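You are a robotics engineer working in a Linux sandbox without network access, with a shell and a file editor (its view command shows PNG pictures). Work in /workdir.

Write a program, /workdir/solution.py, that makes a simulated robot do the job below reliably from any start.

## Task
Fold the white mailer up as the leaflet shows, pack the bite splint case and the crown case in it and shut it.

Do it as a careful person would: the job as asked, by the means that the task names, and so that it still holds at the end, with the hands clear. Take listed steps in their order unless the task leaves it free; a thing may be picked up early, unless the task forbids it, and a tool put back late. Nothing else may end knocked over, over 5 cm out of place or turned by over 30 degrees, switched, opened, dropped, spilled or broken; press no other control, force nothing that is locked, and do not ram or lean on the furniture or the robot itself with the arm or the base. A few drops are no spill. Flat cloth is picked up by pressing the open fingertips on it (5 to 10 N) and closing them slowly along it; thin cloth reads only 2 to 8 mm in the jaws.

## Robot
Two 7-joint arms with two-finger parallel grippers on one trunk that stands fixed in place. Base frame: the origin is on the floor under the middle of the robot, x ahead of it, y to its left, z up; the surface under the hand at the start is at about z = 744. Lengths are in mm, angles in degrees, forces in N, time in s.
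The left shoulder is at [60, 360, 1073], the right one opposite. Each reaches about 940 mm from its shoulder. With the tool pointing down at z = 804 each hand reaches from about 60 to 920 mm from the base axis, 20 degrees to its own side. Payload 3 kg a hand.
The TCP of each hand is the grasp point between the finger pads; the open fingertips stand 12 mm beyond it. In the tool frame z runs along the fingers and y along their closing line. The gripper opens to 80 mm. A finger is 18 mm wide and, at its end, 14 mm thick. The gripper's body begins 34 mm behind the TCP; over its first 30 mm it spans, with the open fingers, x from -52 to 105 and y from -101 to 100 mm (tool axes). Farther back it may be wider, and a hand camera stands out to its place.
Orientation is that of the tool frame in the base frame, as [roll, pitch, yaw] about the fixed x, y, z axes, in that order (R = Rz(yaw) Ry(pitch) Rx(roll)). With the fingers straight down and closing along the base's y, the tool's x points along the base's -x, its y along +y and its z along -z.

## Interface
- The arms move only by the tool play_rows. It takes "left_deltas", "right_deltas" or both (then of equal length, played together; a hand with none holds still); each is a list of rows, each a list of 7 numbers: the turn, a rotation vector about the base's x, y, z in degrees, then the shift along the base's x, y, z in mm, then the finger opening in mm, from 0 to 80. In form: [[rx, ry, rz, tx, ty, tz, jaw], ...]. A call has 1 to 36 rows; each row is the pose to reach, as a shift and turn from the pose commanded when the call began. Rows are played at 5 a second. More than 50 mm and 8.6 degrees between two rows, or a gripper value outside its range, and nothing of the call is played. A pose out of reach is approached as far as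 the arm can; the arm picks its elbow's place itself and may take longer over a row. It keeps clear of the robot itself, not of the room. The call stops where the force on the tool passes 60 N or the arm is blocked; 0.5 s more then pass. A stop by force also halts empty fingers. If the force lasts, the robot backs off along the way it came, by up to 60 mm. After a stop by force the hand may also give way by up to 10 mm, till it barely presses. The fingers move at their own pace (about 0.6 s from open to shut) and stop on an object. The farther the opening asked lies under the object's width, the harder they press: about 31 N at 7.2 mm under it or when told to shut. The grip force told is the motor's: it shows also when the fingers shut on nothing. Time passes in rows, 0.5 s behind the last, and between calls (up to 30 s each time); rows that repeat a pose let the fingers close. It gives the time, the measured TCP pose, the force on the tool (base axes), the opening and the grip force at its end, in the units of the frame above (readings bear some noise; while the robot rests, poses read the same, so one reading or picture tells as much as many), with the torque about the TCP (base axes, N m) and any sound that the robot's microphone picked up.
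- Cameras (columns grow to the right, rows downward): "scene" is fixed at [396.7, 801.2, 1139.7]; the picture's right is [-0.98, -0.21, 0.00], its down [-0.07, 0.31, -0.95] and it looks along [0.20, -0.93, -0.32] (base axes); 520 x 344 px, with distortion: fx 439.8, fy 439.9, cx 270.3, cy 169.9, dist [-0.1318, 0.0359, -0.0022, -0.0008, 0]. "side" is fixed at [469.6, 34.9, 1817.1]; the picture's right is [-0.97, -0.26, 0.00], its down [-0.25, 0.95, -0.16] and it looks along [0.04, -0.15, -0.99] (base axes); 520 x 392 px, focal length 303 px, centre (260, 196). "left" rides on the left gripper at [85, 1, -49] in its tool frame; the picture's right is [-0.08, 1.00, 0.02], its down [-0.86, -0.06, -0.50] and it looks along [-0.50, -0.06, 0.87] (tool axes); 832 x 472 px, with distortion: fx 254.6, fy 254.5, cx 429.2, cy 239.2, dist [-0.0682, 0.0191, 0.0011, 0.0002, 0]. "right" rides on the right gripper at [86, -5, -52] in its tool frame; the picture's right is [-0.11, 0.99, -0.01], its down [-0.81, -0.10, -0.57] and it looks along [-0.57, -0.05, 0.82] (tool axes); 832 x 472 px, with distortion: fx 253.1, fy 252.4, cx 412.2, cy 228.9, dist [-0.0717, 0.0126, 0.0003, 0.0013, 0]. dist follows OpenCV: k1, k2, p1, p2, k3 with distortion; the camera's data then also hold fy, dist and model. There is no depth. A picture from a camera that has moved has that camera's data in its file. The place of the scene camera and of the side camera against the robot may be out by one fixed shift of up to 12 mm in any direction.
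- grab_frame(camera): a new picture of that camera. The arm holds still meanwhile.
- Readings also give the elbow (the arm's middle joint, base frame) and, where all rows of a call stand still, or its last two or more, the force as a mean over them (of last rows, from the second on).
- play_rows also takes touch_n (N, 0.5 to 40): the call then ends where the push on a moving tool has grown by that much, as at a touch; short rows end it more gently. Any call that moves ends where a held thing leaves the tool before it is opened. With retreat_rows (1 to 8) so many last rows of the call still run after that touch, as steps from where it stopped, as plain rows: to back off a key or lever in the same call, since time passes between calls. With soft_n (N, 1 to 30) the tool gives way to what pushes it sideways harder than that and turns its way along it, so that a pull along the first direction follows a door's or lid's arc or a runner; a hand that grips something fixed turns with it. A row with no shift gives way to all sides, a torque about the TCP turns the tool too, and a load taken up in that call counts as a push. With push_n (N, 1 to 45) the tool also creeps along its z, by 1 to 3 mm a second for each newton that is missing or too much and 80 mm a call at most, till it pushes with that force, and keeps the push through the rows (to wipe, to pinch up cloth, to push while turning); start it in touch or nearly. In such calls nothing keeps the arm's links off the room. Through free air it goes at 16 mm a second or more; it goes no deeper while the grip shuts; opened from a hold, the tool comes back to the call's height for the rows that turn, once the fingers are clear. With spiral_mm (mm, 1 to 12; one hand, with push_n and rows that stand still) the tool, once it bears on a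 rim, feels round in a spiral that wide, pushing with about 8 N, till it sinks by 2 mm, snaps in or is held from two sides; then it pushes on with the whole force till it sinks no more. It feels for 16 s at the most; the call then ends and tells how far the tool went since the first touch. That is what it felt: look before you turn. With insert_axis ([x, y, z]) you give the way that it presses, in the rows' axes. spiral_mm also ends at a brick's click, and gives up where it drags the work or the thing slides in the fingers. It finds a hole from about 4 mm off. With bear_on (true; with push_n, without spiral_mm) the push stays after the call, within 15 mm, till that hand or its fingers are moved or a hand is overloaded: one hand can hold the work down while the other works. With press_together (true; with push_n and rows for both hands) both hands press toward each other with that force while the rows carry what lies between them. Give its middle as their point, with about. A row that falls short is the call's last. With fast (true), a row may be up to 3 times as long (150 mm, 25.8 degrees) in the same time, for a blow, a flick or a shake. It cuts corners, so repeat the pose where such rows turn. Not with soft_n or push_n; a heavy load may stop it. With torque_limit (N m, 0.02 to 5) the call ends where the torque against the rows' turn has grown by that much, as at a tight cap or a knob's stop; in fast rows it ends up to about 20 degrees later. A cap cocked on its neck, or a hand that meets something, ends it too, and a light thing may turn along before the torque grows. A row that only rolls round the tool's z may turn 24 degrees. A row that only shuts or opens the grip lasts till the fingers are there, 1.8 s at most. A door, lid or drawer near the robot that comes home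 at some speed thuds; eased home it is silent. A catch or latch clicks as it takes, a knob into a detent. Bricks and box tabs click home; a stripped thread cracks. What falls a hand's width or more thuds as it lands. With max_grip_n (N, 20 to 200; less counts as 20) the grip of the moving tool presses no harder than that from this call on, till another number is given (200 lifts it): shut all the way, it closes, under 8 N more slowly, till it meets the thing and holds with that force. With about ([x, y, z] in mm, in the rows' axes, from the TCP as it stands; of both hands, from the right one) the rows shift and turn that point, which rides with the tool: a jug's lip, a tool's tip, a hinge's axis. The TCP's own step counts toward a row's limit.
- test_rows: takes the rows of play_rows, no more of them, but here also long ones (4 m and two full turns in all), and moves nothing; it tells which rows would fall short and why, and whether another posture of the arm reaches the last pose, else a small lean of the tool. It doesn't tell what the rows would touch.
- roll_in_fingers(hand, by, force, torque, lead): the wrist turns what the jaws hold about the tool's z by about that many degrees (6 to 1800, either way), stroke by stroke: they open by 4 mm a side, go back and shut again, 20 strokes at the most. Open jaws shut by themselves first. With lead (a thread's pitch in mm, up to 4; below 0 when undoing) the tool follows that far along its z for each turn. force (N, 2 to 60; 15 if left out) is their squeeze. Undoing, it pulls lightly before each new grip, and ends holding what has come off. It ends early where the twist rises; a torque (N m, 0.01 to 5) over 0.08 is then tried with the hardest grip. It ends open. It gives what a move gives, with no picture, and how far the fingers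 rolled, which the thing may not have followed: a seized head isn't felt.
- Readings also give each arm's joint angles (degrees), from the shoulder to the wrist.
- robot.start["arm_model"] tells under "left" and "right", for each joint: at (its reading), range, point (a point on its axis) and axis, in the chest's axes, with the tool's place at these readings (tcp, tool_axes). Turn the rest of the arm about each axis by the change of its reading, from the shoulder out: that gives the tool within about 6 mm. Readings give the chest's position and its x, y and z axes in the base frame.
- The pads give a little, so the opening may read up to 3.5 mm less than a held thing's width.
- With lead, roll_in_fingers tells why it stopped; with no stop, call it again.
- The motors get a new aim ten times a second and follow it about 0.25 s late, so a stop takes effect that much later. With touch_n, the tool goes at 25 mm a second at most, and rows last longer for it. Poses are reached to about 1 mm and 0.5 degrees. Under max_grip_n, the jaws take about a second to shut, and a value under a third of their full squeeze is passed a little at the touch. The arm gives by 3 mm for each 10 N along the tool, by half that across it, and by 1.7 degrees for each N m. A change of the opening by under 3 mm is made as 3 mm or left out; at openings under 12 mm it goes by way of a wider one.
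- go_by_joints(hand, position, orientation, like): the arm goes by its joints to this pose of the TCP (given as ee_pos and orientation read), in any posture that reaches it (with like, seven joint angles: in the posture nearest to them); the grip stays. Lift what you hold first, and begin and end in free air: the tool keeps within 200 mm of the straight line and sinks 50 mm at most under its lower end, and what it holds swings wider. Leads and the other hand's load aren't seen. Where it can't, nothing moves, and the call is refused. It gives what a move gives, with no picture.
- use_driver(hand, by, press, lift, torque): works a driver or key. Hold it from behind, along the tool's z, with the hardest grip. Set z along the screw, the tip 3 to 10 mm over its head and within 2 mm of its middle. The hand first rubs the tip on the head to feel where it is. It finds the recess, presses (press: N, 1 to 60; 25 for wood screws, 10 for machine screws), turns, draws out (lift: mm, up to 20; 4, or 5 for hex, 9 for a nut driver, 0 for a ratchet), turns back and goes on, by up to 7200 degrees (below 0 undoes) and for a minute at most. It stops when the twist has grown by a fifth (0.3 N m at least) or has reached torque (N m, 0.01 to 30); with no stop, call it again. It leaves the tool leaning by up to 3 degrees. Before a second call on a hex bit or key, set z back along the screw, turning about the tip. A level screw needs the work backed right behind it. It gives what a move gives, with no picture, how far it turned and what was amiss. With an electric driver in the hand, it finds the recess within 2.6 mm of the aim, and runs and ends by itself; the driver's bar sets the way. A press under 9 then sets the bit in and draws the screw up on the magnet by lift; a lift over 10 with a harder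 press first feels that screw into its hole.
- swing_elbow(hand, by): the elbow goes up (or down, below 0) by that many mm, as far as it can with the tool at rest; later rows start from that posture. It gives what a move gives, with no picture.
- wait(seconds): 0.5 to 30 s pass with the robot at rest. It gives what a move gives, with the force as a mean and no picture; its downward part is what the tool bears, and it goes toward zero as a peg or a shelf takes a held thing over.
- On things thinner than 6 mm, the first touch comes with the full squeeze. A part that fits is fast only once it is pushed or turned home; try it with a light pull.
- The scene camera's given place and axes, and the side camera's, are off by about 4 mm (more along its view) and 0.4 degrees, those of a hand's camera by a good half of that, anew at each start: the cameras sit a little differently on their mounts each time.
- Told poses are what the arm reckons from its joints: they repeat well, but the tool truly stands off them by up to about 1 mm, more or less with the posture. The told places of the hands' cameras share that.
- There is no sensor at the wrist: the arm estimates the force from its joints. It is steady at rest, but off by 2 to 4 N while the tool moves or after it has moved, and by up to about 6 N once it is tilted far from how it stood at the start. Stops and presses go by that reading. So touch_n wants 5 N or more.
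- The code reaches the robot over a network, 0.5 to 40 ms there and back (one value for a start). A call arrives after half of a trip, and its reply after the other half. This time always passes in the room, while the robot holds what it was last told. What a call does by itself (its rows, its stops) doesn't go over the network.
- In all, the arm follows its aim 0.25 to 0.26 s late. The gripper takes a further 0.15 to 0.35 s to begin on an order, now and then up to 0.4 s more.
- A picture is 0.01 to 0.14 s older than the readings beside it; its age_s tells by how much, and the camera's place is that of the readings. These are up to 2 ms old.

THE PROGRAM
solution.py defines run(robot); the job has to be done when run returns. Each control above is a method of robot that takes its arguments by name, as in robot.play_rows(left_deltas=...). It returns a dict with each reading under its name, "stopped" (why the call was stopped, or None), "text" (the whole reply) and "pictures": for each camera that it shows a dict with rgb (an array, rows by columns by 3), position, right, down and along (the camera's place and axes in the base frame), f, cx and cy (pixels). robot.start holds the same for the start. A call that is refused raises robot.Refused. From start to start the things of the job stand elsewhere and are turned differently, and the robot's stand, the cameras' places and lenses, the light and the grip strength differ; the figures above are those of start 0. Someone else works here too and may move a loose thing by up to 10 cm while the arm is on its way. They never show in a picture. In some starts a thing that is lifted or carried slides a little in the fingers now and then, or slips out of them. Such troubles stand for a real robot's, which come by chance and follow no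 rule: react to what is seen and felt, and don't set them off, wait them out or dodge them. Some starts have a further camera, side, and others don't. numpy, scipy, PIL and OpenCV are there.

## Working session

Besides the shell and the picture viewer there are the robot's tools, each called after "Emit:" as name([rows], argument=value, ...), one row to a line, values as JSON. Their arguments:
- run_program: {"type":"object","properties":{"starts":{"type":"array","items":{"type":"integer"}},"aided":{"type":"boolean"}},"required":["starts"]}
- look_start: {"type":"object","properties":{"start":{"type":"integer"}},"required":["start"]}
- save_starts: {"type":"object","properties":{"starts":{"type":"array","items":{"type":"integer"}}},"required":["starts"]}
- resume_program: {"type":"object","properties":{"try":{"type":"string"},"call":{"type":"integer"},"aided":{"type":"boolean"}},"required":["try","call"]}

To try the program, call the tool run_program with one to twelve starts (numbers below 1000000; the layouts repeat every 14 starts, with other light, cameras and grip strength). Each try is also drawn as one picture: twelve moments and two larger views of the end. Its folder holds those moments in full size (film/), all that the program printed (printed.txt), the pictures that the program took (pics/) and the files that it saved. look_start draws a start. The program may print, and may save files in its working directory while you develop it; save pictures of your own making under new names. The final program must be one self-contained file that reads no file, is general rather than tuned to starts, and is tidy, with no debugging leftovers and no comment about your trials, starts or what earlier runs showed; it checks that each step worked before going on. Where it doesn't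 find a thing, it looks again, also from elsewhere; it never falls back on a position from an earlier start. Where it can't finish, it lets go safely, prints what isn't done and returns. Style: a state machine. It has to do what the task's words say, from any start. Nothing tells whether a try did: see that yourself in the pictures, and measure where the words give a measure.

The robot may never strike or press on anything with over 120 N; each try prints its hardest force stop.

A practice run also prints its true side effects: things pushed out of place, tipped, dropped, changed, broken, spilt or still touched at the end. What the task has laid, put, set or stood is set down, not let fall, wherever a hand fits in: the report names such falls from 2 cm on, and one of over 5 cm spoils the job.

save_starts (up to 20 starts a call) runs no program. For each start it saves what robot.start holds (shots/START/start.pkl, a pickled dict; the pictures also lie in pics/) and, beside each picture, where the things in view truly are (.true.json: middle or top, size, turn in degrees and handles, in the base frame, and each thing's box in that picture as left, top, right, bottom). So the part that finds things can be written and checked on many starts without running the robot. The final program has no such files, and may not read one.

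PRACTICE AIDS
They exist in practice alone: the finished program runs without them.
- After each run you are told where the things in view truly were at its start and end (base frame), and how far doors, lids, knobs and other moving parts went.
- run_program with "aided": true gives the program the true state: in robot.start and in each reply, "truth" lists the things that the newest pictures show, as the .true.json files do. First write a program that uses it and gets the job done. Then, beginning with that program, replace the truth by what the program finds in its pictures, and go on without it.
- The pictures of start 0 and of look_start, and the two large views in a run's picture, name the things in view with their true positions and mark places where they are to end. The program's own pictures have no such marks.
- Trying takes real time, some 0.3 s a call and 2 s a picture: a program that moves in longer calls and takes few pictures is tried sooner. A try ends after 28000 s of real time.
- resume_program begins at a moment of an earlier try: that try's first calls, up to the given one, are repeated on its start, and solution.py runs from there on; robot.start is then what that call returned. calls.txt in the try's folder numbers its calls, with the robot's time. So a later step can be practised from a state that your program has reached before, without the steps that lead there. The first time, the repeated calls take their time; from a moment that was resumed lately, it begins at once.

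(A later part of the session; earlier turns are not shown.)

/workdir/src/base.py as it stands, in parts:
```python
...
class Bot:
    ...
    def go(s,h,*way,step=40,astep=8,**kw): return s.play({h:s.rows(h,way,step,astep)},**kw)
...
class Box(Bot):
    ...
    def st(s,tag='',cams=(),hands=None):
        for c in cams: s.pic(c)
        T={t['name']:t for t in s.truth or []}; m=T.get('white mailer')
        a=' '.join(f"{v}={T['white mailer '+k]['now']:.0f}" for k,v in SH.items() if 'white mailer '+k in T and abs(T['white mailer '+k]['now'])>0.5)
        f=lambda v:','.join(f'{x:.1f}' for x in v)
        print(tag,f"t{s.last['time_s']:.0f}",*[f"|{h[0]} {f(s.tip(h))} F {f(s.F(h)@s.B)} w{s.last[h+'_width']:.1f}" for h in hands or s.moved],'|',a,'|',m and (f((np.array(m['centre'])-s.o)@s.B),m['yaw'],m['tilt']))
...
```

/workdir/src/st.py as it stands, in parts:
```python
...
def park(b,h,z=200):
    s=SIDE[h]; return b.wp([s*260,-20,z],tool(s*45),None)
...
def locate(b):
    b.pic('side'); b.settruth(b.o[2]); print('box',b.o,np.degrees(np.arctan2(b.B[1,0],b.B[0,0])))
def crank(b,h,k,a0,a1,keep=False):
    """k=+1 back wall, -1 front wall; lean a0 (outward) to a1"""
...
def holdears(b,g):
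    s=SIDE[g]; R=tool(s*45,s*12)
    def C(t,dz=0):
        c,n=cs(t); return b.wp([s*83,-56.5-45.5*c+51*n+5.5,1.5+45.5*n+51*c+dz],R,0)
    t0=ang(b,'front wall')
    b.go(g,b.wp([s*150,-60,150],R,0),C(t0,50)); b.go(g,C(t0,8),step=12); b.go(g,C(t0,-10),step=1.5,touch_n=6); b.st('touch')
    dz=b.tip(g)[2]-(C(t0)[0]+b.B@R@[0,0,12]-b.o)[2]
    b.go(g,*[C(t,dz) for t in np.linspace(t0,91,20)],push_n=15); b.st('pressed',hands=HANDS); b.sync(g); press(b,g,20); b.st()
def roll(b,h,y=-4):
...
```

```bash
cd /workdir && ls && cat src/base.py && cat src/st.py && cat src/m.py
```

```text
L
__pycache__
cam.py
geo.py
mk
mont.py
over.py
pics
runs
shots
solution.py
src
start0
t.py
tab.py
tab2.py
v
import numpy as np, cv2, pickle
from scipy.spatial.transform import Rotation as Rot, Slerp

def unit(v):
    v=np.asarray(v,float); return v/np.linalg.norm(v)
def frame(z,y):
    z=unit(z); y=np.asarray(y,float); y=unit(y-z*(y@z)); return np.column_stack([np.cross(y,z),y,z])
def framex(z,x):
    z=unit(z); x=np.asarray(x,float); x=unit(x-z*(x@z)); return np.column_stack([x,np.cross(z,x),z])
def rot(axis,deg):
    return Rot.from_rotvec(unit(axis)*np.radians(deg)).as_matrix()
_log=open('log.txt','w')
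def print(*a):
    _log.write(' '.join(map(str,a))+'\n'); _log.flush()
def notes(r):
    return [l for l in r['text'].split('\n') if not l.startswith(('time_s','left_','right_','chest','left joints allow','right joints allow','stops so far'))]
HANDS=('left','right')
class Bot:
    def __init__(s,robot):
        s.r=robot; s.last=robot.start; s.p={}; s.R={}; s.j={}; s.moved=HANDS
        for h in HANDS: s.sync(h); s.j[h]=float(np.clip(s.last[h+'_width'],0,80))
        s.truth=robot.start.get('truth')
    def meas(s,h):
        return np.array(s.last[h+'_ee_pos'],float),Rot.from_euler('xyz',s.last[h+'_orientation'],degrees=True).as_matrix()
    def sync(s,h): s.p[h],s.R[h]=s.meas(h)
    def F(s,h): return np.array(s.last[h+'_contact_force'])
    def rows(s,h,way,step=40,astep=8):
        p,R,j=s.p[h],s.R[h],s.j[h]; out=[]
        for w in way:
            p1=p if w[0] is None else np.array(w[0],float); R1=R if len(w)<2 or w[1] is None else w[1]; j1=j if len(w)<3 or w[2] is None else w[2]
            rv=Rot.from_matrix(R1@R.T).as_rotvec()
            n=max(1,int(np.ceil(max(np.linalg.norm(p1-p)/step,np.degrees(np.linalg.norm(rv))/astep))))
            for k in range(1,n+1): out.append((p+(p1-p)*k/n,Rot.from_rotvec(rv*k/n).as_matrix()@R,j1 if step>8 else j+(j1-j)*k/n))
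            p,R,j=p1,R1,j1
        return out
    def deltas(s,h,rows):
        return [[*map(float,Rot.from_matrix(R@s.R[h].T).as_rotvec(degrees=True)),*map(float,p-s.p[h]),float(j)] for p,R,j in rows]
    def play(s,rows,**kw):
        n=max(len(v) for v in rows.values()); s.moved=list(rows)
        rows={h:v+[v[-1]]*(n-len(v)) for h,v in rows.items()}
        for a in range(0,n,36):
            r=s.r.play_rows(**{h+'_deltas':s.deltas(h,v[a:a+36]) for h,v in rows.items()},**kw); s.take(r)
            for h,v in rows.items(): s.p[h],s.R[h],s.j[h]=v[a:a+36][-1]
            if r['stopped']:
                print('STOP',r['stopped'][:90])
                for h in rows: s.sync(h)
                return r
            for h in rows:
                if 'push_n' in kw: s.sync(h)
                elif np.linalg.norm(s.meas(h)[0]-s.p[h])>3+0.35*np.linalg.norm(s.F(h)):
                    print('SHORT',h,np.round(s.meas(h)[0]-s.p[h],1)); s.sync(h)
            if notes(r): print('NOTE',notes(r))
        return r
    def take(s,r):
        if 'left_ee_pos' in r: s.last=r
        if r.get('truth'): s.truth=r['truth']
    def go(s,h,*way,step=40,astep=8,**kw): return s.play({h:s.rows(h,way,step,astep)},**kw)
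    def pic(s,c,name=None):
        r=s.r.grab_frame(camera=c); s.take(r); p=r['pictures'][c]
        if name: pickle.dump((p,r.get('truth'),{k:v for k,v in s.last.items() if k not in('pictures','truth')}),open(name+'.pkl','wb'))
        return p
    def show(s,tag=''):
        L=s.last
        print(tag,'t',L['time_s'],*[f"| {h[0]} p{L[h+'_ee_pos']} e{np.round(np.array(L[h+'_ee_pos'])-s.p[h],1)} F{L[h+'_contact_force']} w{L[h+'_width']} g{L[h+'_finger_force']}" for h in HANDS])

SH={'front wall':'F','back wall':'B','lid':'lid','tuck flap':'tuck','left lid wing':'Lw','right lid wing':'Rw','left front ear':'LFe','right front ear':'RFe','left back ear':'LBe','right back ear':'RBe','left outer wall':'Lo','left wall top':'Lt','left inner wall':'Li','right outer wall':'Ro','right wall top':'Rt','right inner wall':'Ri'}
class Box(Bot):
    def settruth(s,z=None):
        T={t['name']:t for t in s.truth}; m=T['white mailer']
        s.B=rot([0,0,1],m['yaw']); s.o=np.array([*m['centre'][:2],z or m['foot_top_z'][0]])
    def W(s,p): return s.o+s.B@np.asarray(p,float)
    def wp(s,p,R,j=None,pt=(0,0,12)):
        return (s.W(np.asarray(p,float)-R@np.asarray(pt,float)),s.B@R,j)
    def tip(s,h,pt=(0,0,12)):
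        p,R=s.meas(h); return (p+R@np.array(pt,float)-s.o)@s.B
    def st(s,tag='',cams=(),hands=None):
        for c in cams: s.pic(c)
        T={t['name']:t for t in s.truth or []}; m=T.get('white mailer')
        a=' '.join(f"{v}={T['white mailer '+k]['now']:.0f}" for k,v in SH.items() if 'white mailer '+k in T and abs(T['white mailer '+k]['now'])>0.5)
        f=lambda v:','.join(f'{x:.1f}' for x in v)
        print(tag,f"t{s.last['time_s']:.0f}",*[f"|{h[0]} {f(s.tip(h))} F {f(s.F(h)@s.B)} w{s.last[h+'_width']:.1f}" for h in hands or s.moved],'|',a,'|',m and (f((np.array(m['centre'])-s.o)@s.B),m['yaw'],m['tilt']))
def tool(yaw=0,lx=0,ly=0):
    """fingers down, camera toward the box front; yaw about z; then the wrist leans to +x by lx and to +y by ly"""
    return rot([1,0,0],-ly)@rot([0,1,0],lx)@rot([0,0,1],yaw)@framex([0,0,-1],[0,-1,0])
def cs(a): return np.cos(np.radians(a)),np.sin(np.radians(a))
def ang(b,n):
    for t in b.truth:
        if t['name']=='white mailer '+n: return t['now']
def touchz(b,h,x,y,R,j,pt=(0,0,12)):
    b.go(h,b.wp([x,y,60],R,j,pt),b.wp([x,y,14],R,j,pt))
    b.go(h,b.wp([x,y,-10],R,j,pt),step=1.5,touch_n=6)
    b.o[2]+=b.tip(h,pt)[2]-3; print('table',b.o[2])
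def sup(q,n,R,j=0,top=-5):
    """tip-centre position so that the closed fingertips touch plane (q,n) from the n side"""
    V=np.array([[a,c,d-12] for a in(-9,9) for c in(-14-j/2,14+j/2) for d in(top,12)])@R.T
    n=unit(n); return np.asarray(q,float)-n*(V@n).min()
SIDE={'left':-1,'right':1}
def park(b,h,z=200):
    s=SIDE[h]; return b.wp([s*260,-20,z],tool(s*45),None)
def both(b,f,step=40,astep=8,**kw):
    return b.play({h:b.rows(h,f(s),step,astep) for h,s in SIDE.items()},**kw)
def wait(b,t): b.take(b.r.wait(seconds=t))
def drag(b):
    b.settruth()
    b.go('right',([560,-370,1000],))
    b.go('left',b.wp([0,0,100],tool(0),0)); touchz(b,'left',0,0,tool(0),0); b.go('left',b.wp([0,0,100],tool(0),0))
    yaw=np.degrees(np.arctan2(b.B[1,0],b.B[0,0])); dy=-90-yaw; k=np.sign(dy); o0=b.o.copy(); o1=np.array([590,0,b.o[2]])
    def C(s,d,z): return b.wp([s*(136+14+d),s*k*(57+9+d),z],tool(0),0)
    both(b,lambda s:[C(s,20,100),C(s,20,15)]); both(b,lambda s:[C(s,18,0),C(s,-1.5,0)],step=5); b.st('caged')
    W={s:[] for s in(-1,1)}
    for t in np.linspace(0,1,int(abs(dy)/4)+5)[1:]:
        b.o=o0+(o1-o0)*t; b.B=rot([0,0,1],yaw+dy*t)
        for s in W: W[s].append(C(s,-1.5,0))
    both(b,lambda s:W[s]); b.st('moved')
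    both(b,lambda s:[C(s,6,0),C(s,8,30)],step=5); b.st('let go',['side'])
OTHER={'left':'right','right':'left'}
def press(b,h,n=30): b.go(h,*[(None,)]*5,push_n=n,bear_on=True)
def ear(b,h,y):
    s=SIDE[h]; g=OTHER[h]; name=f"{h} {'front' if y<0 else 'back'} ear"
    def H(z): return b.wp([-s*45,y*88/84,z],tool(-s*90,-s*18),24,(9,0,12))
    def Q(e,l,lean=0,dz=0):
        c,n=cs(e); return b.wp([s*(85+l*c+1.5*n),y,1.5+l*n-1.5*c+dz],tool(0,s*lean),0,(0,14*s,12))
    def P(e,l,d=0,lean=20):
        c,n=cs(e); return b.wp([s*(85+l*c+1.5*n),y,1.5+l*n-1.5*c],tool(s*90,s*lean),0,(-9,0,12-d))
    b.play({h:b.rows(h,[Q(0,90,0,80)]),g:b.rows(g,[b.wp([-s*150,y,80],tool(-s*90,-s*18),24)])})
    b.play({h:b.rows(h,[Q(0,62,0,70),Q(0,62,0,15)],20),g:b.rows(g,[H(70),H(15)],20)})
    b.go(g,H(3),step=4); press(b,g)
    b.go(h,Q(0,60,0,-.5),Q(0,54,0,-.5),step=4)
    b.go(h,Q(0,46,0,-.5),step=2)
    b.go(h,*[Q(e,46,e*0.3) for e in (0,1,2,3,4,6,8,10,12,15,18,21,25,30,35,40,45,50)]); b.st('lift',hands=HANDS)
    wait(b,5)
    b.go(h,Q(50,58,15),Q(35,70,10),step=5)
    b.go(h,P(30,70),P(20,60,10))
    b.go(h,*[P(e,51,np.interp(e,[22,70],[10,16])) for e in(22,30,40,50,60,70)],*[P(e,35) for e in(75,85,95,105,115,125,135,145,152,158)],step=4); b.st('158')
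    wait(b,8)
    b.go(h,P(130,40),P(110,45),P(90,55),P(80,90),P(45,120,0,0)); b.go(g,H(70),b.wp([-s*150,y,80],tool(-s*90,-s*18),24)); b.st('free')
    return ang(b,name)>80
def chain(a,t,i,l,off=1.5):
    p=np.array([88.3,1.5])+63*np.array(cs(a))+6.9*np.array(cs(a+t)); c,n=cs(a+t+i)
    return p+l*np.array([c,n])+off*np.array([n,-c])
def locate(b):
    b.pic('side'); b.settruth(b.o[2]); print('box',b.o,np.degrees(np.arctan2(b.B[1,0],b.B[0,0])))
def crank(b,h,k,a0,a1,keep=False):
    """k=+1 back wall, -1 front wall; lean a0 (outward) to a1"""
    s=SIDE[h]; l,r=41,41
    def P(t,j,out=0,dz=0):
        c,n=cs(t); return b.wp([s*85,k*(56.5+r*c-l*n),1.5+r*n+l*c+dz],tool(0,0,k*max(a1,a0-t)),j,(0,0,3+out))
    b.go(h,b.wp([s*100,k*90,130],tool(0),30),P(0,30,0,45)); b.go(h,P(0,30),step=10); b.go(h,P(0,0),max_grip_n=20); wait(b,0.5); b.st('pinched')
    b.go(h,*[P(t,0,0,-t/10) for t in (5,10,15,20)]); b.st(20)
    b.go(h,*[P(t,0,0,-2) for t in np.arange(23,91,2.5)],push_n=20); b.st(90)
    wait(b,8); b.st('held')
    if keep: return
    b.sync(h); b.go(h,(b.p[h]+[-40,0,1],),step=8)
    b.go(h,(None,None,16)); b.go(h,(b.p[h]+[0,0,90],),step=15); b.st('let go')
def holdears(b,g):
    s=SIDE[g]; R=tool(s*45,s*12)
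    def C(t,dz=0):
        c,n=cs(t); return b.wp([s*83,-56.5-45.5*c+51*n+5.5,1.5+45.5*n+51*c+dz],R,0)
    t0=ang(b,'front wall')
    b.go(g,b.wp([s*150,-60,150],R,0),C(t0,50)); b.go(g,C(t0,8),step=12); b.go(g,C(t0,-10),step=1.5,touch_n=6); b.st('touch')
    dz=b.tip(g)[2]-(C(t0)[0]+b.B@R@[0,0,12]-b.o)[2]
    b.go(g,*[C(t,dz) for t in np.linspace(t0,91,20)],push_n=15); b.st('pressed',hands=HANDS); b.sync(g); press(b,g,20); b.st()
def roll(b,h,y=-4):
    s=SIDE[h]
    def Q(a,t,i,l,lean,dz=0,d=0,j=0,e=14):
        x,z=chain(a,t,i,l); return b.wp([s*x,y,z+dz],tool(0,s*lean),j,(0,s*(e+j/2),12-d))
    def L(e,l,dz=0):
        t=np.interp(e,[0,15,50],[0,7,11]); return Q(0,t,e-t,l,min(e*0.58,32),dz)
    def T(x,z,lean,j): return b.wp([s*x,y,z],tool(0,s*lean),j,(0,-s*j/2,12))
    b.go(h,L(0,80,130),L(0,72,70)); b.go(h,L(0,72,15),step=15)
    b.go(h,L(0,69,-.5),L(0,63,-.5),step=4)
    b.go(h,L(0,55.5,-.5),step=2); b.st('squeeze',['side'],HANDS)
    b.go(h,*[L(e,55.5) for e in (0,1,2,3,4,6,8,10,12,15,18,21,25,30,35,40,45,50,55,60)]); b.st('60',hands=HANDS)
    wait(b,6)
    b.go(h,L(60,68),Q(0,4,30,72,25),Q(0,4,22,68,25,0,8),step=5); b.st('off')
    if ang(b,h+' inner wall')<10: return False
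    for W in ([Q(0,4,26,60,25,0,8)],[Q(15,8,35,60,32,0,9)],[Q(30,7,36,50,35)],[Q(45,7,36,49,35),Q(60,7,36,48,35)],[Q(75,7,36,48,35),Q(90,7,36,48,32)]):
        b.go(h,*W,step=4,astep=3); b.st('raise',hands=HANDS)
    b.go(h,Q(90,7,36,48,25,j=70),step=2); b.st('opened')
    for W in ([Q(92,12,50,40,25,j=70,e=0)],[Q(92,26,50,40,23,j=67,e=0),Q(92,40,50,40,22,j=64,e=0)],[T(96,40,18,58),T(91.7,35,15,50)],[T(90,28,8,37)],[T(90,24,3,24)],[T(90,24,0,15)],[T(89.8,24,0,10)],[T(87,24,0,4)]):
        b.go(h,*W,step=3,astep=2); b.st('roll',hands=HANDS)
    b.pic('scene')
    b.go(h,T(100,24,0,30)); b.go(h,T(100,120,0,30),step=15); b.st('let go',['scene'])
    return True
def run(robot):
    b=Box(robot); b.o=np.array([0,0,748.8])
    b.go('left',park(b,'left')); locate(b)
    crank(b,'right',-1,28,-30); locate(b); crank(b,'right',1,42,-10,True); locate(b)
    holdears(b,'left')
    b.go('right',(None,None,16)); b.go('right',(b.p['right']+[0,0,90],),step=15); b.st('let go'); locate(b)
    roll(b,'right')
```

```bash
cd /workdir && cat geo.py && cat cam.py tab.py mont.py L mk
```

```text
"""offline geometry: arms, hands, box; all drawn / checked in the box frame"""
import numpy as np, cv2, pickle
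from scipy.spatial import ConvexHull
from scipy.spatial.transform import Rotation as Rot
np.set_printoptions(suppress=True,linewidth=200,precision=1)
def unit(v): v=np.asarray(v,float); return v/np.linalg.norm(v)
def rot(a,d):
    a=unit(a); t=np.radians(d); K=np.array([[0,-a[2],a[1]],[a[2],0,-a[0]],[-a[1],a[0],0]]); return np.eye(3)+np.sin(t)*K+(1-np.cos(t))*K@K
def framex(z,x):
    z=unit(z); x=np.asarray(x,float); x=unit(x-z*(x@z)); return np.column_stack([x,np.cross(z,x),z])
def tool(yaw=0,lx=0,ly=0): return rot([1,0,0],-ly)@rot([0,1,0],lx)@rot([0,0,1],yaw)@framex([0,0,-1],[0,-1,0])
def cs(a): return np.cos(np.radians(a)),np.sin(np.radians(a))
AM=pickle.load(open('/workdir/shots/0/start.pkl','rb'))['arm_model']
def fk(h,q):
    m=AM[h]; R=np.eye(3); t=np.array([0,0,1073.]); P=[];A=[]
    for i in range(7):
        p=np.array(m['point'][i]); a=np.array(m['axis'][i]); P.append(R@p+t); A.append(R@a)
        r=rot(a,q[i]-m['at'][i]); t=t+R@(p-r@p); R=R@r
    return R@m['tcp']+t,R@np.array(m['tool_axes']).T,np.array(P),np.array(A)
def ik(h,p,R,q,n=60):
    q=np.array(q,float); rg=np.array(AM[h]['range']); mid=np.array([0,0,0,110,0,70,-45.]); w=np.array([.2,.3,1,.3,.3,.3,.1])
    for k in range(n):
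        p0,R0,P,A=fk(h,q); e=np.r_[(p-p0)/300,Rot.from_matrix(R@R0.T).as_rotvec()]
        J=np.vstack([np.cross(A,p0-P).T/300,A.T]); Ji=J.T@np.linalg.inv(J@J.T+1e-4*np.eye(6))
        d=Ji@e+((np.eye(7)-Ji@J)@(w*np.radians(mid-q))*0.3 if k<n-8 else 0)
        d*=min(1,0.2/np.abs(d).max()); q=np.clip(q+np.degrees(d),rg[:,0],rg[:,1])
        if np.abs(d).max()<2e-4: break
    p0,R0,P,A=fk(h,q)
    return q,np.linalg.norm(p-p0)+np.degrees(Rot.from_matrix(R@R0.T).magnitude())
def spheres(h,q):
    p,R,P,A=fk(h,q); z=R[:,2]; w=P[5]; a=A[5]; f=A[4]*np.sign(A[4]@(w-P[3])); S=[]
    def cap(u,v,r,n): S.extend([[*(u+(v-u)*t),r] for t in np.linspace(0,1,n)])
    cap(p-135*z,p-250*z,47,5); cap(p-207*z,w,48,3); cap(w-10*a,w+78*a,50,4)
    cap(w+85*a-40*f,w+60*a-170*f,36,4); cap(w-210*f,w-300*f,58,3); cap(P[3]-55*A[3],P[3]+55*A[3],58,3); cap(P[0],P[2],62,5)
    return np.array(S)
def box(x,y,z): return np.array([[a,b,c] for a in x for b in y for c in z],float)
def handparts(j):
    H={}
    for s in(1,-1):
        H[f'tip{s:+d}']=box((-9,9),(s*j/2,s*(j/2+14)),(-5,12))
        H[f'fin{s:+d}']=np.vstack([box((-9,9),(s*j/2,s*(j/2+14)),(-5,)),box((-10.5,10.5),(s*(j/2+8),s*(j/2+26)),(-22,-36))])
    H['body']=np.vstack([box((-17,17),(-96,96),(-34,)),box((-22,22),(-103,103),(-46,)),box((-22,22),(-98,98),(-105,)),box((-31,31),(-20,20),(-100,)),box((-15,15),(-95,100),(-130,))])
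    H['block']=box((-52,-28),(-18,18),(-85,-44))
    H['cam']=box((-16,16),(-19,19),(-30,2))@rot([0,1,0],-35).T+[89,0,-51]
    H['stalk']=np.vstack([box((30,),(-7,7),(-99,-87)),box((85,),(-9,9),(-76,-63))])
    return H
def edgepts(V,step=4):
    h=ConvexHull(V); E={tuple(sorted((s[i],s[(i+1)%3]))) for s in h.simplices for i in range(3)}
    return np.vstack([np.linspace(V[a],V[b],2+int(np.linalg.norm(V[a]-V[b])/step)) for a,b in E]),h.equations
class Part:
    def __init__(s,V): s.V=V; s.E,s.Q=edgepts(V)
    def at(s,R,t):
        o=Part.__new__(Part); o.V=s.V@R.T+t; o.E=s.E@R.T+t; n=s.Q[:,:3]@R.T; o.Q=np.c_[n,s.Q[:,3]-n@t]; return o
    def sd(s,X): return (X@s.Q[:,:3].T+s.Q[:,3]).max(1)
def dist(a,b):
    if (a.V.min(0)-b.V.max(0)>25).any() or (b.V.min(0)-a.V.max(0)>25).any(): return 25
    return min(a.sd(b.E).min(),b.sd(a.E).min())
_HP={}
def hand(p,R,j):
    j=round(j)
    if j not in _HP: _HP[j]={k:Part(v) for k,v in handparts(j).items()}
    return {k:v.at(R,p) for k,v in _HP[j].items()}
PAN={'floor':(None,None,None,[(-88,-56.5),(88,-56.5),(88,56.5),(-88,56.5)]),
 'F':('floor',(0,-56.5),(-1,0),[(-85,-56.5),(85,-56.5),(85,-119.3),(-85,-119.3)]),
 'B':('floor',(0,56.5),(1,0),[(-85,56.5),(85,56.5),(85,119.3),(-85,119.3)]),
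 'lid':('B',(0,119.3),(1,0),[(-77,119.3),(77,119.3),(77,229.1),(-77,229.1)]),
 'tuck':('lid',(0,229.1),(1,0),[(-72,229.1),(72,229.1),(72,265),(66,279),(52,285),(-52,285),(-66,279),(-72,265)])}
for n,s in(('R',1),('L',-1)):
    def add(k,par,x,pts): PAN[n+k]=(par,(s*x,0),(0,-s),[(s*a,b) for a,b in pts])
    add('o','floor',88.3,[(88.3,-57),(151.3,-57),(151.3,57),(88.3,57)]); add('t',n+'o',151.3,[(151.3,-53),(158.2,-53),(158.2,53),(151.3,53)])
    add('i',n+'t',158.2,[(158.2,-53),(218.5,-50.5),(218.5,50.5),(158.2,53)])
    ear=[(85,59.5),(132,59.5),(136,64),(136,102),(112,116),(85,118)]
    add('Be','B',85,ear); add('Fe','F',85,[(a,-b) for a,b in ear])
    add('w','lid',77,[(77,121.5),(95,127),(114,145),(130,168),(130,203),(77,222)])
_PP={k:Part(np.array([[a,b,z] for a,b in v[3] for z in(0,3)],float)) for k,v in PAN.items()}
def panelT(A):
    T={}
    for k,(par,piv,ax,_) in PAN.items():
        if par is None: T[k]=(np.eye(3),np.zeros(3)); continue
        R,t=T[par]; r=rot([*ax,0],A.get(k,0)); p=np.array([*piv,1.5]); T[k]=(R@r,t+R@(p-r@p))
    return T
def panels(A): return {k:_PP[k].at(*v) for k,v in panelT(A).items()}
class World:
    def __init__(s,o=(590,0,740),yaw=-90):
        s.o=np.array(o,float); s.B=rot([0,0,1],yaw); s.q={h:np.array(AM[h]['at']) for h in('left','right')}; s.H={}; s.S={}; s.err={}; s.A={}
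    def set(s,h,p,R,j,pt=(0,0,12)):
        p=np.asarray(p,float)-R@np.asarray(pt,float); best=None
        for q7 in (None,-130,40):
            q0=s.q[h].copy() if q7 is None else np.r_[AM[h]['at'][:6],q7]
            q,e=ik(h,s.o+s.B@p,s.B@R,q0)
            if best is None or e<best[1]-0.5: best=(q,e)
            if e<1: break
        s.q[h],s.err[h]=best
        S=spheres(h,s.q[h]); S[:,:3]=(S[:,:3]-s.o)@s.B; s.S[h]=S; s.H[h]=hand(p,R,j)
    def check(s,lim=5,joints=True):
        P=panels(s.A); o=[]
        for h in s.H:
            if s.err[h]>1: o.append(f'{h} UNREACHED {s.err[h]:.0f}')
            if joints: o.append(h[0]+str(s.q[h].round().astype(int).tolist()))
            for k,v in s.H[h].items():
                if v.V[:,2].min()<lim: o.append(f'{h[0]}.{k}/table {v.V[:,2].min():.1f}')
                for n,p in P.items():
                    d=dist(v,p)
                    if d<lim: o.append(f'{h[0]}.{k}/{n} {d:.1f}')
            S=s.S[h]
            if (S[:,2]-S[:,3]).min()<15: o.append(f'{h[0]}.arm/table {(S[:,2]-S[:,3]).min():.0f}')
            for n,p in P.items():
                d=(np.linalg.norm(S[:,None,:3]-p.E[None],axis=2).min(1)-S[:,3]).min()
                if d<lim: o.append(f'{h[0]}.arm/{n} {d:.0f}')
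        if len(s.H)==2:
            a,b=s.S['left'],s.S['right']; d=(np.linalg.norm(a[:,None,:3]-b[None,:,:3],axis=2)-a[:,None,3]-b[None,:,3]).min()
            if d<40: o.append(f'ARMS {d:.0f}')
            for k,v in s.H['left'].items():
                for n,p in s.H['right'].items():
                    d=dist(v,p)
                    if d<15: o.append(f'HANDS {k}/{n} {d:.0f}')
            for h,S in(('left',b),('right',a)):
                for k,v in s.H[h].items():
                    d=(np.linalg.norm(S[:,None,:3]-v.E[None],axis=2).min(1)-S[:,3]).min()
                    if d<20: o.append(f'HANDARM {h[0]}.{k} {d:.0f}')
        return '; '.join(o)
    def draw(s,az=0,el=0,sc=0.9,size=(520,400),c=(0,20,130)):
        V=rot([1,0,0],el)@rot([0,0,1],-az); img=np.full((size[1],size[0],3),255,np.uint8); Z=np.full(img.shape[:2],1e9)
        gx,gy=np.meshgrid((np.arange(size[0])-size[0]/2)/sc,(size[1]/2-np.arange(size[1]))/sc)
        def poly(P,col):
            n=P.Q[:,:3]@V.T; d=P.Q[:,3]+P.Q[:,:3]@np.array(c,float); v=(P.V-c)@V.T
            m=(gx>=v[:,0].min()-1)&(gx<=v[:,0].max()+1)&(gy>=v[:,2].min()-1)&(gy<=v[:,2].max()+1)
            if not m.any(): return
            ny=np.where(np.abs(n[:,1])<1e-6,1e-6,n[:,1]); t=-(gx[m][:,None]*n[:,0]+gy[m][:,None]*n[:,2]+d)/ny
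            lo=np.where(ny<0,t,-1e12); k=lo.argmax(1); lo=lo.max(1); ok=(lo<=np.where(ny>0,t,1e12).min(1))&(lo<Z[m])
            idx=tuple(a[ok] for a in np.nonzero(m)); Z[idx]=lo[ok]; img[idx]=np.array(col)*(0.6+0.4*(n[k[ok]]@unit([.3,-.7,.6])))[:,None]
        poly(Part(box((-450,450),(-130,500),(-20,0))),(200,160,110))
        for k,p in panels(s.A).items(): poly(p,(250,250,190) if k[-1] in 'ew' else (230,230,230))
        for h,col in(('left',(120,160,255)),('right',(255,140,120))):
            if h not in s.H: continue
            for k,p in s.H[h].items(): poly(p,col if k[:3] in('bod','fin') else np.array(col)*.5)
            for S in s.S[h]:
                v=V@(S[:3]-c); r2=S[3]**2-(gx-v[0])**2-(gy-v[2])**2; t=v[1]-np.sqrt(np.maximum(r2,0)); m=(r2>0)&(t<Z); Z[m]=t[m]; img[m]=np.array(col)*(0.5+0.5*np.sqrt(r2[m])/S[3])[:,None]
        img[(np.abs(np.diff(Z,axis=0,prepend=Z[:1]))>8)|(np.abs(np.diff(Z,axis=1,prepend=Z[:,:1]))>8)]=30
        return img
def save(ims,cols=3,f='/workdir/v/g.png'):
    ims=list(ims)+[ims[0]*0]*(-len(ims)%cols)
    cv2.imwrite(f,np.vstack([np.hstack(ims[k:k+cols]) for k in range(0,len(ims),cols)])[...,::-1])
import numpy as np, cv2
def project(p,X):
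    X=np.asarray(X,float); d=X-np.asarray(p['position'])
    z=d@np.asarray(p['along']); x=d@np.asarray(p['right'])/z; y=d@np.asarray(p['down'])/z
    k1,k2,p1,p2,k3=p.get('dist',[0]*5); r2=x*x+y*y; g=1+k1*r2+k2*r2**2+k3*r2**3
    return np.stack([p['f']*(x*g+2*p1*x*y+p2*(r2+2*x*x))+p['cx'],p.get('fy',p['f'])*(y*g+p1*(r2+2*y*y)+2*p2*x*y)+p['cy']],-1)
def ray(p,uv):
    K=np.array([[p['f'],0,p['cx']],[0,p.get('fy',p['f']),p['cy']],[0,0,1]])
    n=cv2.undistortPointsIter(np.asarray(uv,float).reshape(-1,1,2),K,np.asarray(p.get('dist',[0.]*5),float),None,None,(3,50,1e-9)).reshape(-1,2) if hasattr(cv2,'undistortPointsIter') else cv2.undistortPoints(np.asarray(uv,float).reshape(-1,1,2),K,np.asarray(p.get('dist',[0.]*5),float)).reshape(-1,2)
    return n[:,:1]*np.asarray(p['right'])+n[:,1:]*np.asarray(p['down'])+np.asarray(p['along'])
def onz(p,uv,z):
    d=ray(p,uv); o=np.asarray(p['position']); return o+d*((z-o[2])/d[:,2:])
import json,glob,numpy as np,pickle,sys
def truth(i):
    T={}
    for f in glob.glob(f'shots/{i}/pics/*.true.json'):
        for t in json.load(open(f))['things']: T[t['name']]=t
    return T
if __name__=='__main__':
  for i in range(20):
    T=truth(i); m=T['white mailer']
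    d=pickle.load(open(f'shots/{i}/start.pkl','rb'))
    print(i,m['centre'],m['size'],m['yaw'],m['foot_top_z'],'| in',T['white mailer inside']['size'],'| S',T['bite splint case']['centre'],T['bite splint case']['size'],T['bite splint case']['yaw'],'| C',T['crown case']['centre'],T['crown case']['size'],len(T),list(d['pictures']))
  for i in [1,3,5,12,13]:
    T=truth(i); m=T['white mailer']; c=np.array(m['centre']); a=T['white mailer front wall']['axis']
    y=np.radians(m['yaw']); R=np.array([[np.cos(y),-np.sin(y),0],[np.sin(y),np.cos(y),0],[0,0,1]])
    print('---',i,m['size'])
    for n in sorted(T):
        t=T[n]
        if 'pivot' in t: print(n.ljust(32),'piv',np.round((np.array(t['pivot'])-c)@R,1),'c',np.round((np.array(t['centre'])-c)@R,1),'ax',np.round(np.array(t['axis'])@R,1),'h',[np.round((np.array(h)-c)@R,1) for h in t.get('handles',[])],t['now'],t['shut_open'])
        else: print(n,t)
import sys,glob
from PIL import Image, ImageDraw
import numpy as np
def mont(files,out='v/a.png',cols=2,scale=1,gain=1.3,rot=0):
    ims=[Image.open(f).convert('RGB').rotate(rot) for f in files]
    ims=[m.resize((int(m.width*scale),int(m.height*scale)),Image.LANCZOS).point(lambda v:min(255,int(v*gain))) for m in ims]
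    w=max(m.width for m in ims); h=max(m.height for m in ims)
    W=Image.new('RGB',(w*cols,h*-(-len(ims)//cols)))
    for i,m in enumerate(ims):
        ImageDraw.Draw(m).text((3,3),files[i].split('/')[-1],fill=(255,255,0)); W.paste(m,((i%cols)*w,(i//cols)*h))
    W.save(out)
if __name__=='__main__':
    mont(sys.argv[3:],cols=int(sys.argv[1]),scale=float(sys.argv[2]))
#!/bin/bash
ls -d /workdir/runs/* | sort | tail -1
#!/bin/sh
cd /workdir && cat src/base.py src/st.py src/m.py > solution.py && python3 -m py_compile solution.py
```

```bash
cd /workdir && cat > src/m.py <<'E'
def run(robot):
    b=Box(robot); b.o=np.array([0,0,748.8]); locate(b)
    b.go('left',park(b,'left')); locate(b)
    crank(b,'right',-1,28,-30); locate(b); crank(b,'right',1,42,-10,True); locate(b)
    holdears(b,'left')
    b.go('right',(None,None,16)); b.go('right',(b.p['right']+[0,0,90],),step=15); b.st('let go'); locate(b)
    roll(b,'right')
E
./mk
```

```text
(no output)
```

Emit:
resume_program(try="019_start5", call=66, aided=true)

```text
start 5: the program ran to its end; ended at 299 s after 38 calls; force stops 0; side effects: mailer left front ear is still touched; mailer left back ear is still touched; mailer left dust is still touched; picture: runs/023_start5/film.png
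truly, at the start (base frame, mm): white mailer middle [614.0, 45.0, 750.0], turned -156.0 degrees; bite splint case middle [566.0, -358.0, 759.0], turned 80.0 degrees; white mailer inside top [616.0, 41.0, 752.0], turned -156.0 degrees; crown case middle [642.0, 339.0, 758.0], turned -21.0 degrees; white mailer right lid wing middle [594.0, -156.0, 750.0], turned to 0.0 degrees (shut 90.0, open 0.0); white mailer right back ear middle [549.0, -79.0, 750.0], turned to 0.0 degrees (shut 90.0, open 0.0); white mailer right inner wall middle [441.0, -33.0, 750.0], turned to -0.0 degrees (shut 90.0, open 0.0); white mailer right wall top middle [473.0, -18.0, 750.0], turned to -0.0 degrees (shut 90.0, open 0.0); white mailer left front ear middle [679.0, 169.0, 750.0], turned to -0.0 degrees (shut 90.0, open 0.0); white mailer right outer wall middle [504.0, -4.0, 750.0], turned to -0.0 degrees (shut 90.0, open 0.0); white mailer front wall middle [578.0, 125.0, 750.0], turned to 0.0 degrees (shut 90.0, open 0.0); white mailer lid middle [685.0, -114.0, 750.0], turned to -0.0 degrees (shut 90.0, open 0.0); white mailer back wall middle [650.0, -35.0, 750.0], turned to -0.0 degrees (shut 90.0, open 0.0); white mailer tuck flap middle [719.0, -189.0, 750.0], turned to -0.0 degrees (shut 90.0, open 0.0); white mailer left outer wall middle [723.0, 94.0, 750.0], turned to -0.0 degrees (shut 90.0, open 0.0); white mailer left wall top middle [755.0, 109.0, 750.0], turned to 0.0 degrees (shut 90.0, open 0.0)
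truly, at the end (base frame, mm): white mailer middle [553.0, 3.0, 750.0], turned -91.0 degrees; bite splint case middle [566.0, -358.0, 759.0], turned 80.0 degrees; white mailer inside top [557.0, 3.0, 752.0], turned -91.0 degrees; crown case middle [642.0, 339.0, 758.0], turned -21.0 degrees; white mailer left front ear middle [522.0, 85.0, 780.0], turned to 98.2 degrees (shut 90.0, open 0.0); white mailer left back ear middle [587.0, 84.0, 781.0], turned to 97.6 degrees (shut 90.0, open 0.0); white mailer right inner wall middle [550.0, -185.0, 755.0], turned to 7.6 degrees (shut 90.0, open 0.0); white mailer left outer wall middle [554.0, 123.0, 750.0], turned to 0.1 degrees (shut 90.0, open 0.0); white mailer right wall top middle [551.0, -152.0, 750.0], turned to 1.7 degrees (shut 90.0, open 0.0); white mailer left lid wing middle [618.0, 103.0, 868.0], turned to -3.2 degrees (shut 90.0, open 0.0); white mailer left wall top middle [555.0, 158.0, 750.0], turned to 0.0 degrees (shut 90.0, open 0.0); white mailer front wall middle [496.0, 4.0, 781.0], turned to 90.1 degrees (shut 90.0, open 0.0); white mailer back wall middle [610.0, 2.0, 782.0], turned to 87.8 degrees (shut 90.0, open 0.0); white mailer lid middle [615.0, 2.0, 868.0], turned to -1.7 degrees (shut 90.0, open 0.0); white mailer right outer wall middle [551.0, -117.0, 750.0], turned to 0.0 degrees (shut 90.0, open 0.0); white mailer left inner wall middle [555.0, 192.0, 750.0], turned to -0.0 degrees (shut 90.0, open 0.0)
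truly, parts that move: white mailer right lid wing turns from 90 (shut) to 0 (open) degrees: 0 at the start, -0.2 to 0.4 on the way, -0.2 at the end; white mailer right back ear turns from 90 (shut) to 0 (open) degrees: 0 at the start, 0 to 93.7 on the way, 89.8 at the end; white mailer right inner wall turns from 90 (shut) to 0 (open) degrees: -0 at the start, -0 to 22.8 on the way, 7.6 at the end; white mailer right wall top turns from 90 (shut) to 0 (open) degrees: -0 at the start, -0 to 14.1 on the way, 1.7 at the end; white mailer left front ear turns from 90 (shut) to 0 (open) degrees: -0 at the start, -0 to 98.2 on the way, 98.2 at the end; white mailer right outer wall turns from 90 (shut) to 0 (open) degrees: -0 at the start, -0 to 11.2 on the way, 0 at the end; white mailer front wall turns from 90 (shut) to 0 (open) degrees: 0 at the start, 0 to 92.4 on the way, 90.1 at the end; white mailer lid turns from 90 (shut) to 0 (open) degrees: -0 at the start, -1.7 to -0 on the way, -1.7 at the end
```

```bash
cd /workdir && cat $(./L)/log.txt | cut -c1-240
```

```text
box [594.    0.  748.8] -89.99999999999999
box [594.    0.  748.8] -89.99999999999999
pinched t218 |r 85.0,-92.9,34.1 F -1.2,-1.3,-1.6 w2.8 | LFe=94 RFe=90 LBe=94 RBe=94 | ('0.0,0.0,1.2', -90.0, 0)
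20 t219 |r 84.9,-79.4,43.9 F -1.1,-2.0,2.8 w2.8 | F=18 LFe=94 RFe=90 LBe=94 RBe=94 | ('0.0,1.0,1.2', -90.0, 0)
90 t225 |r 84.4,-17.7,27.3 F 0.9,5.9,17.2 w2.8 | F=92 LFe=94 RFe=90 LBe=94 RBe=94 | ('0.0,3.0,1.2', -90.0, 0)
held t234 |r 84.3,-18.4,26.5 F 0.3,3.5,16.4 w2.8 | F=92 LFe=94 RFe=90 LBe=94 RBe=94 | ('0.0,2.0,1.2', -90.0, 0)
SHORT right [-2.5 -1.1 -7.1]
let go t239 |r 85.5,-60.8,110.4 F 0.4,0.9,-0.8 w16.0 | F=53 LFe=94 RFe=90 LBe=94 RBe=94 | ('-1.0,-38.0,1.2', -90.0, 0)
box [556.    1.  748.8] -89.99999999999999
pinched t247 |r 84.7,91.1,35.8 F -0.2,2.1,0.0 w2.8 | F=53 RFe=90 LBe=94 RBe=90 | ('0.0,1.0,1.2', -90.0, 0)
20 t248 |r 84.3,77.6,44.2 F 0.1,0.6,0.8 w2.8 | F=53 B=17 LFe=94 RFe=90 LBe=94 RBe=90 | ('-0.0,-1.0,1.2', -90.0, 0)
90 t254 |r 84.1,14.3,27.9 F 0.4,-0.6,14.5 w2.8 | F=53 B=87 LFe=94 RFe=90 LBe=94 RBe=90 | ('-0.0,-4.0,1.2', -90.0, 0)
held t263 |r 84.2,13.4,27.0 F 0.4,-2.2,13.9 w2.8 | F=53 B=88 lid=-1 LFe=94 RFe=90 LBe=94 RBe=90 | ('-0.0,-4.0,1.2', -90.0, 0)
box [552.    1.  748.8] -89.99999999999999
STOP stopped in row 8 (left hand): the force on the tool changed by as much as was asked; the c
touch t269 |l -82.8,-38.9,69.5 F 0.0,0.6,0.2 w0.0 | F=53 B=88 LFe=94 RFe=90 LBe=94 RBe=90 | ('0.0,0.0,1.2', -90.0, 0)
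pressed t274 |l -80.9,-0.6,50.2 F 0.3,-8.4,17.7 w0.0 |r 84.3,17.0,27.3 F -0.7,0.7,1.1 w2.8 | F=89 B=88 Lw=-2 LFe=95 RFe=90 LBe=94 RBe=90 | ('0.0,0.0,1.2', -90.0, 0)
 t275 |l -80.8,-0.4,49.8 F -0.0,-9.3,20.2 w0.0 | F=90 B=88 Lw=-2 LFe=96 RFe=90 LBe=94 RBe=90 | ('0.0,0.0,1.2', -90.0, 0)
let go t278 |r 84.2,17.1,116.6 F 0.1,-1.6,-2.4 w16.0 | F=90 B=87 lid=-2 Lw=-2 LFe=96 RFe=90 LBe=94 RBe=90 | ('0.0,0.0,1.2', -90.0, 0)
box [552.    1.  748.8] -89.99999999999999
squeeze t284 |l -80.4,0.5,49.7 F 0.8,-8.2,19.6 w0.0 |r 230.9,-4.9,-0.7 F 9.5,-2.7,7.5 w0.0 | F=90 B=87 lid=-2 Lw=-2 LFe=96 LBe=94 | ('0.0,0.0,1.2', -90.0, 0)
60 t289 |l -80.5,1.6,49.5 F 0.1,-5.9,19.9 w0.0 |r 199.0,-5.1,41.4 F 4.0,1.8,-0.2 w0.0 | F=90 B=88 lid=-2 Lw=-3 LFe=98 LBe=97 Ro=11 Rt=14 Ri=23 | ('-2.0,1.0,1.2', -91.0, 0)
off t299 |r 229.2,-5.6,16.3 F 0.1,1.1,0.8 w0.0 | F=90 B=88 lid=-2 Lw=-3 LFe=98 LBe=98 Rt=2 Ri=8 | ('-2.0,1.0,1.2', -91.0, 0)
```

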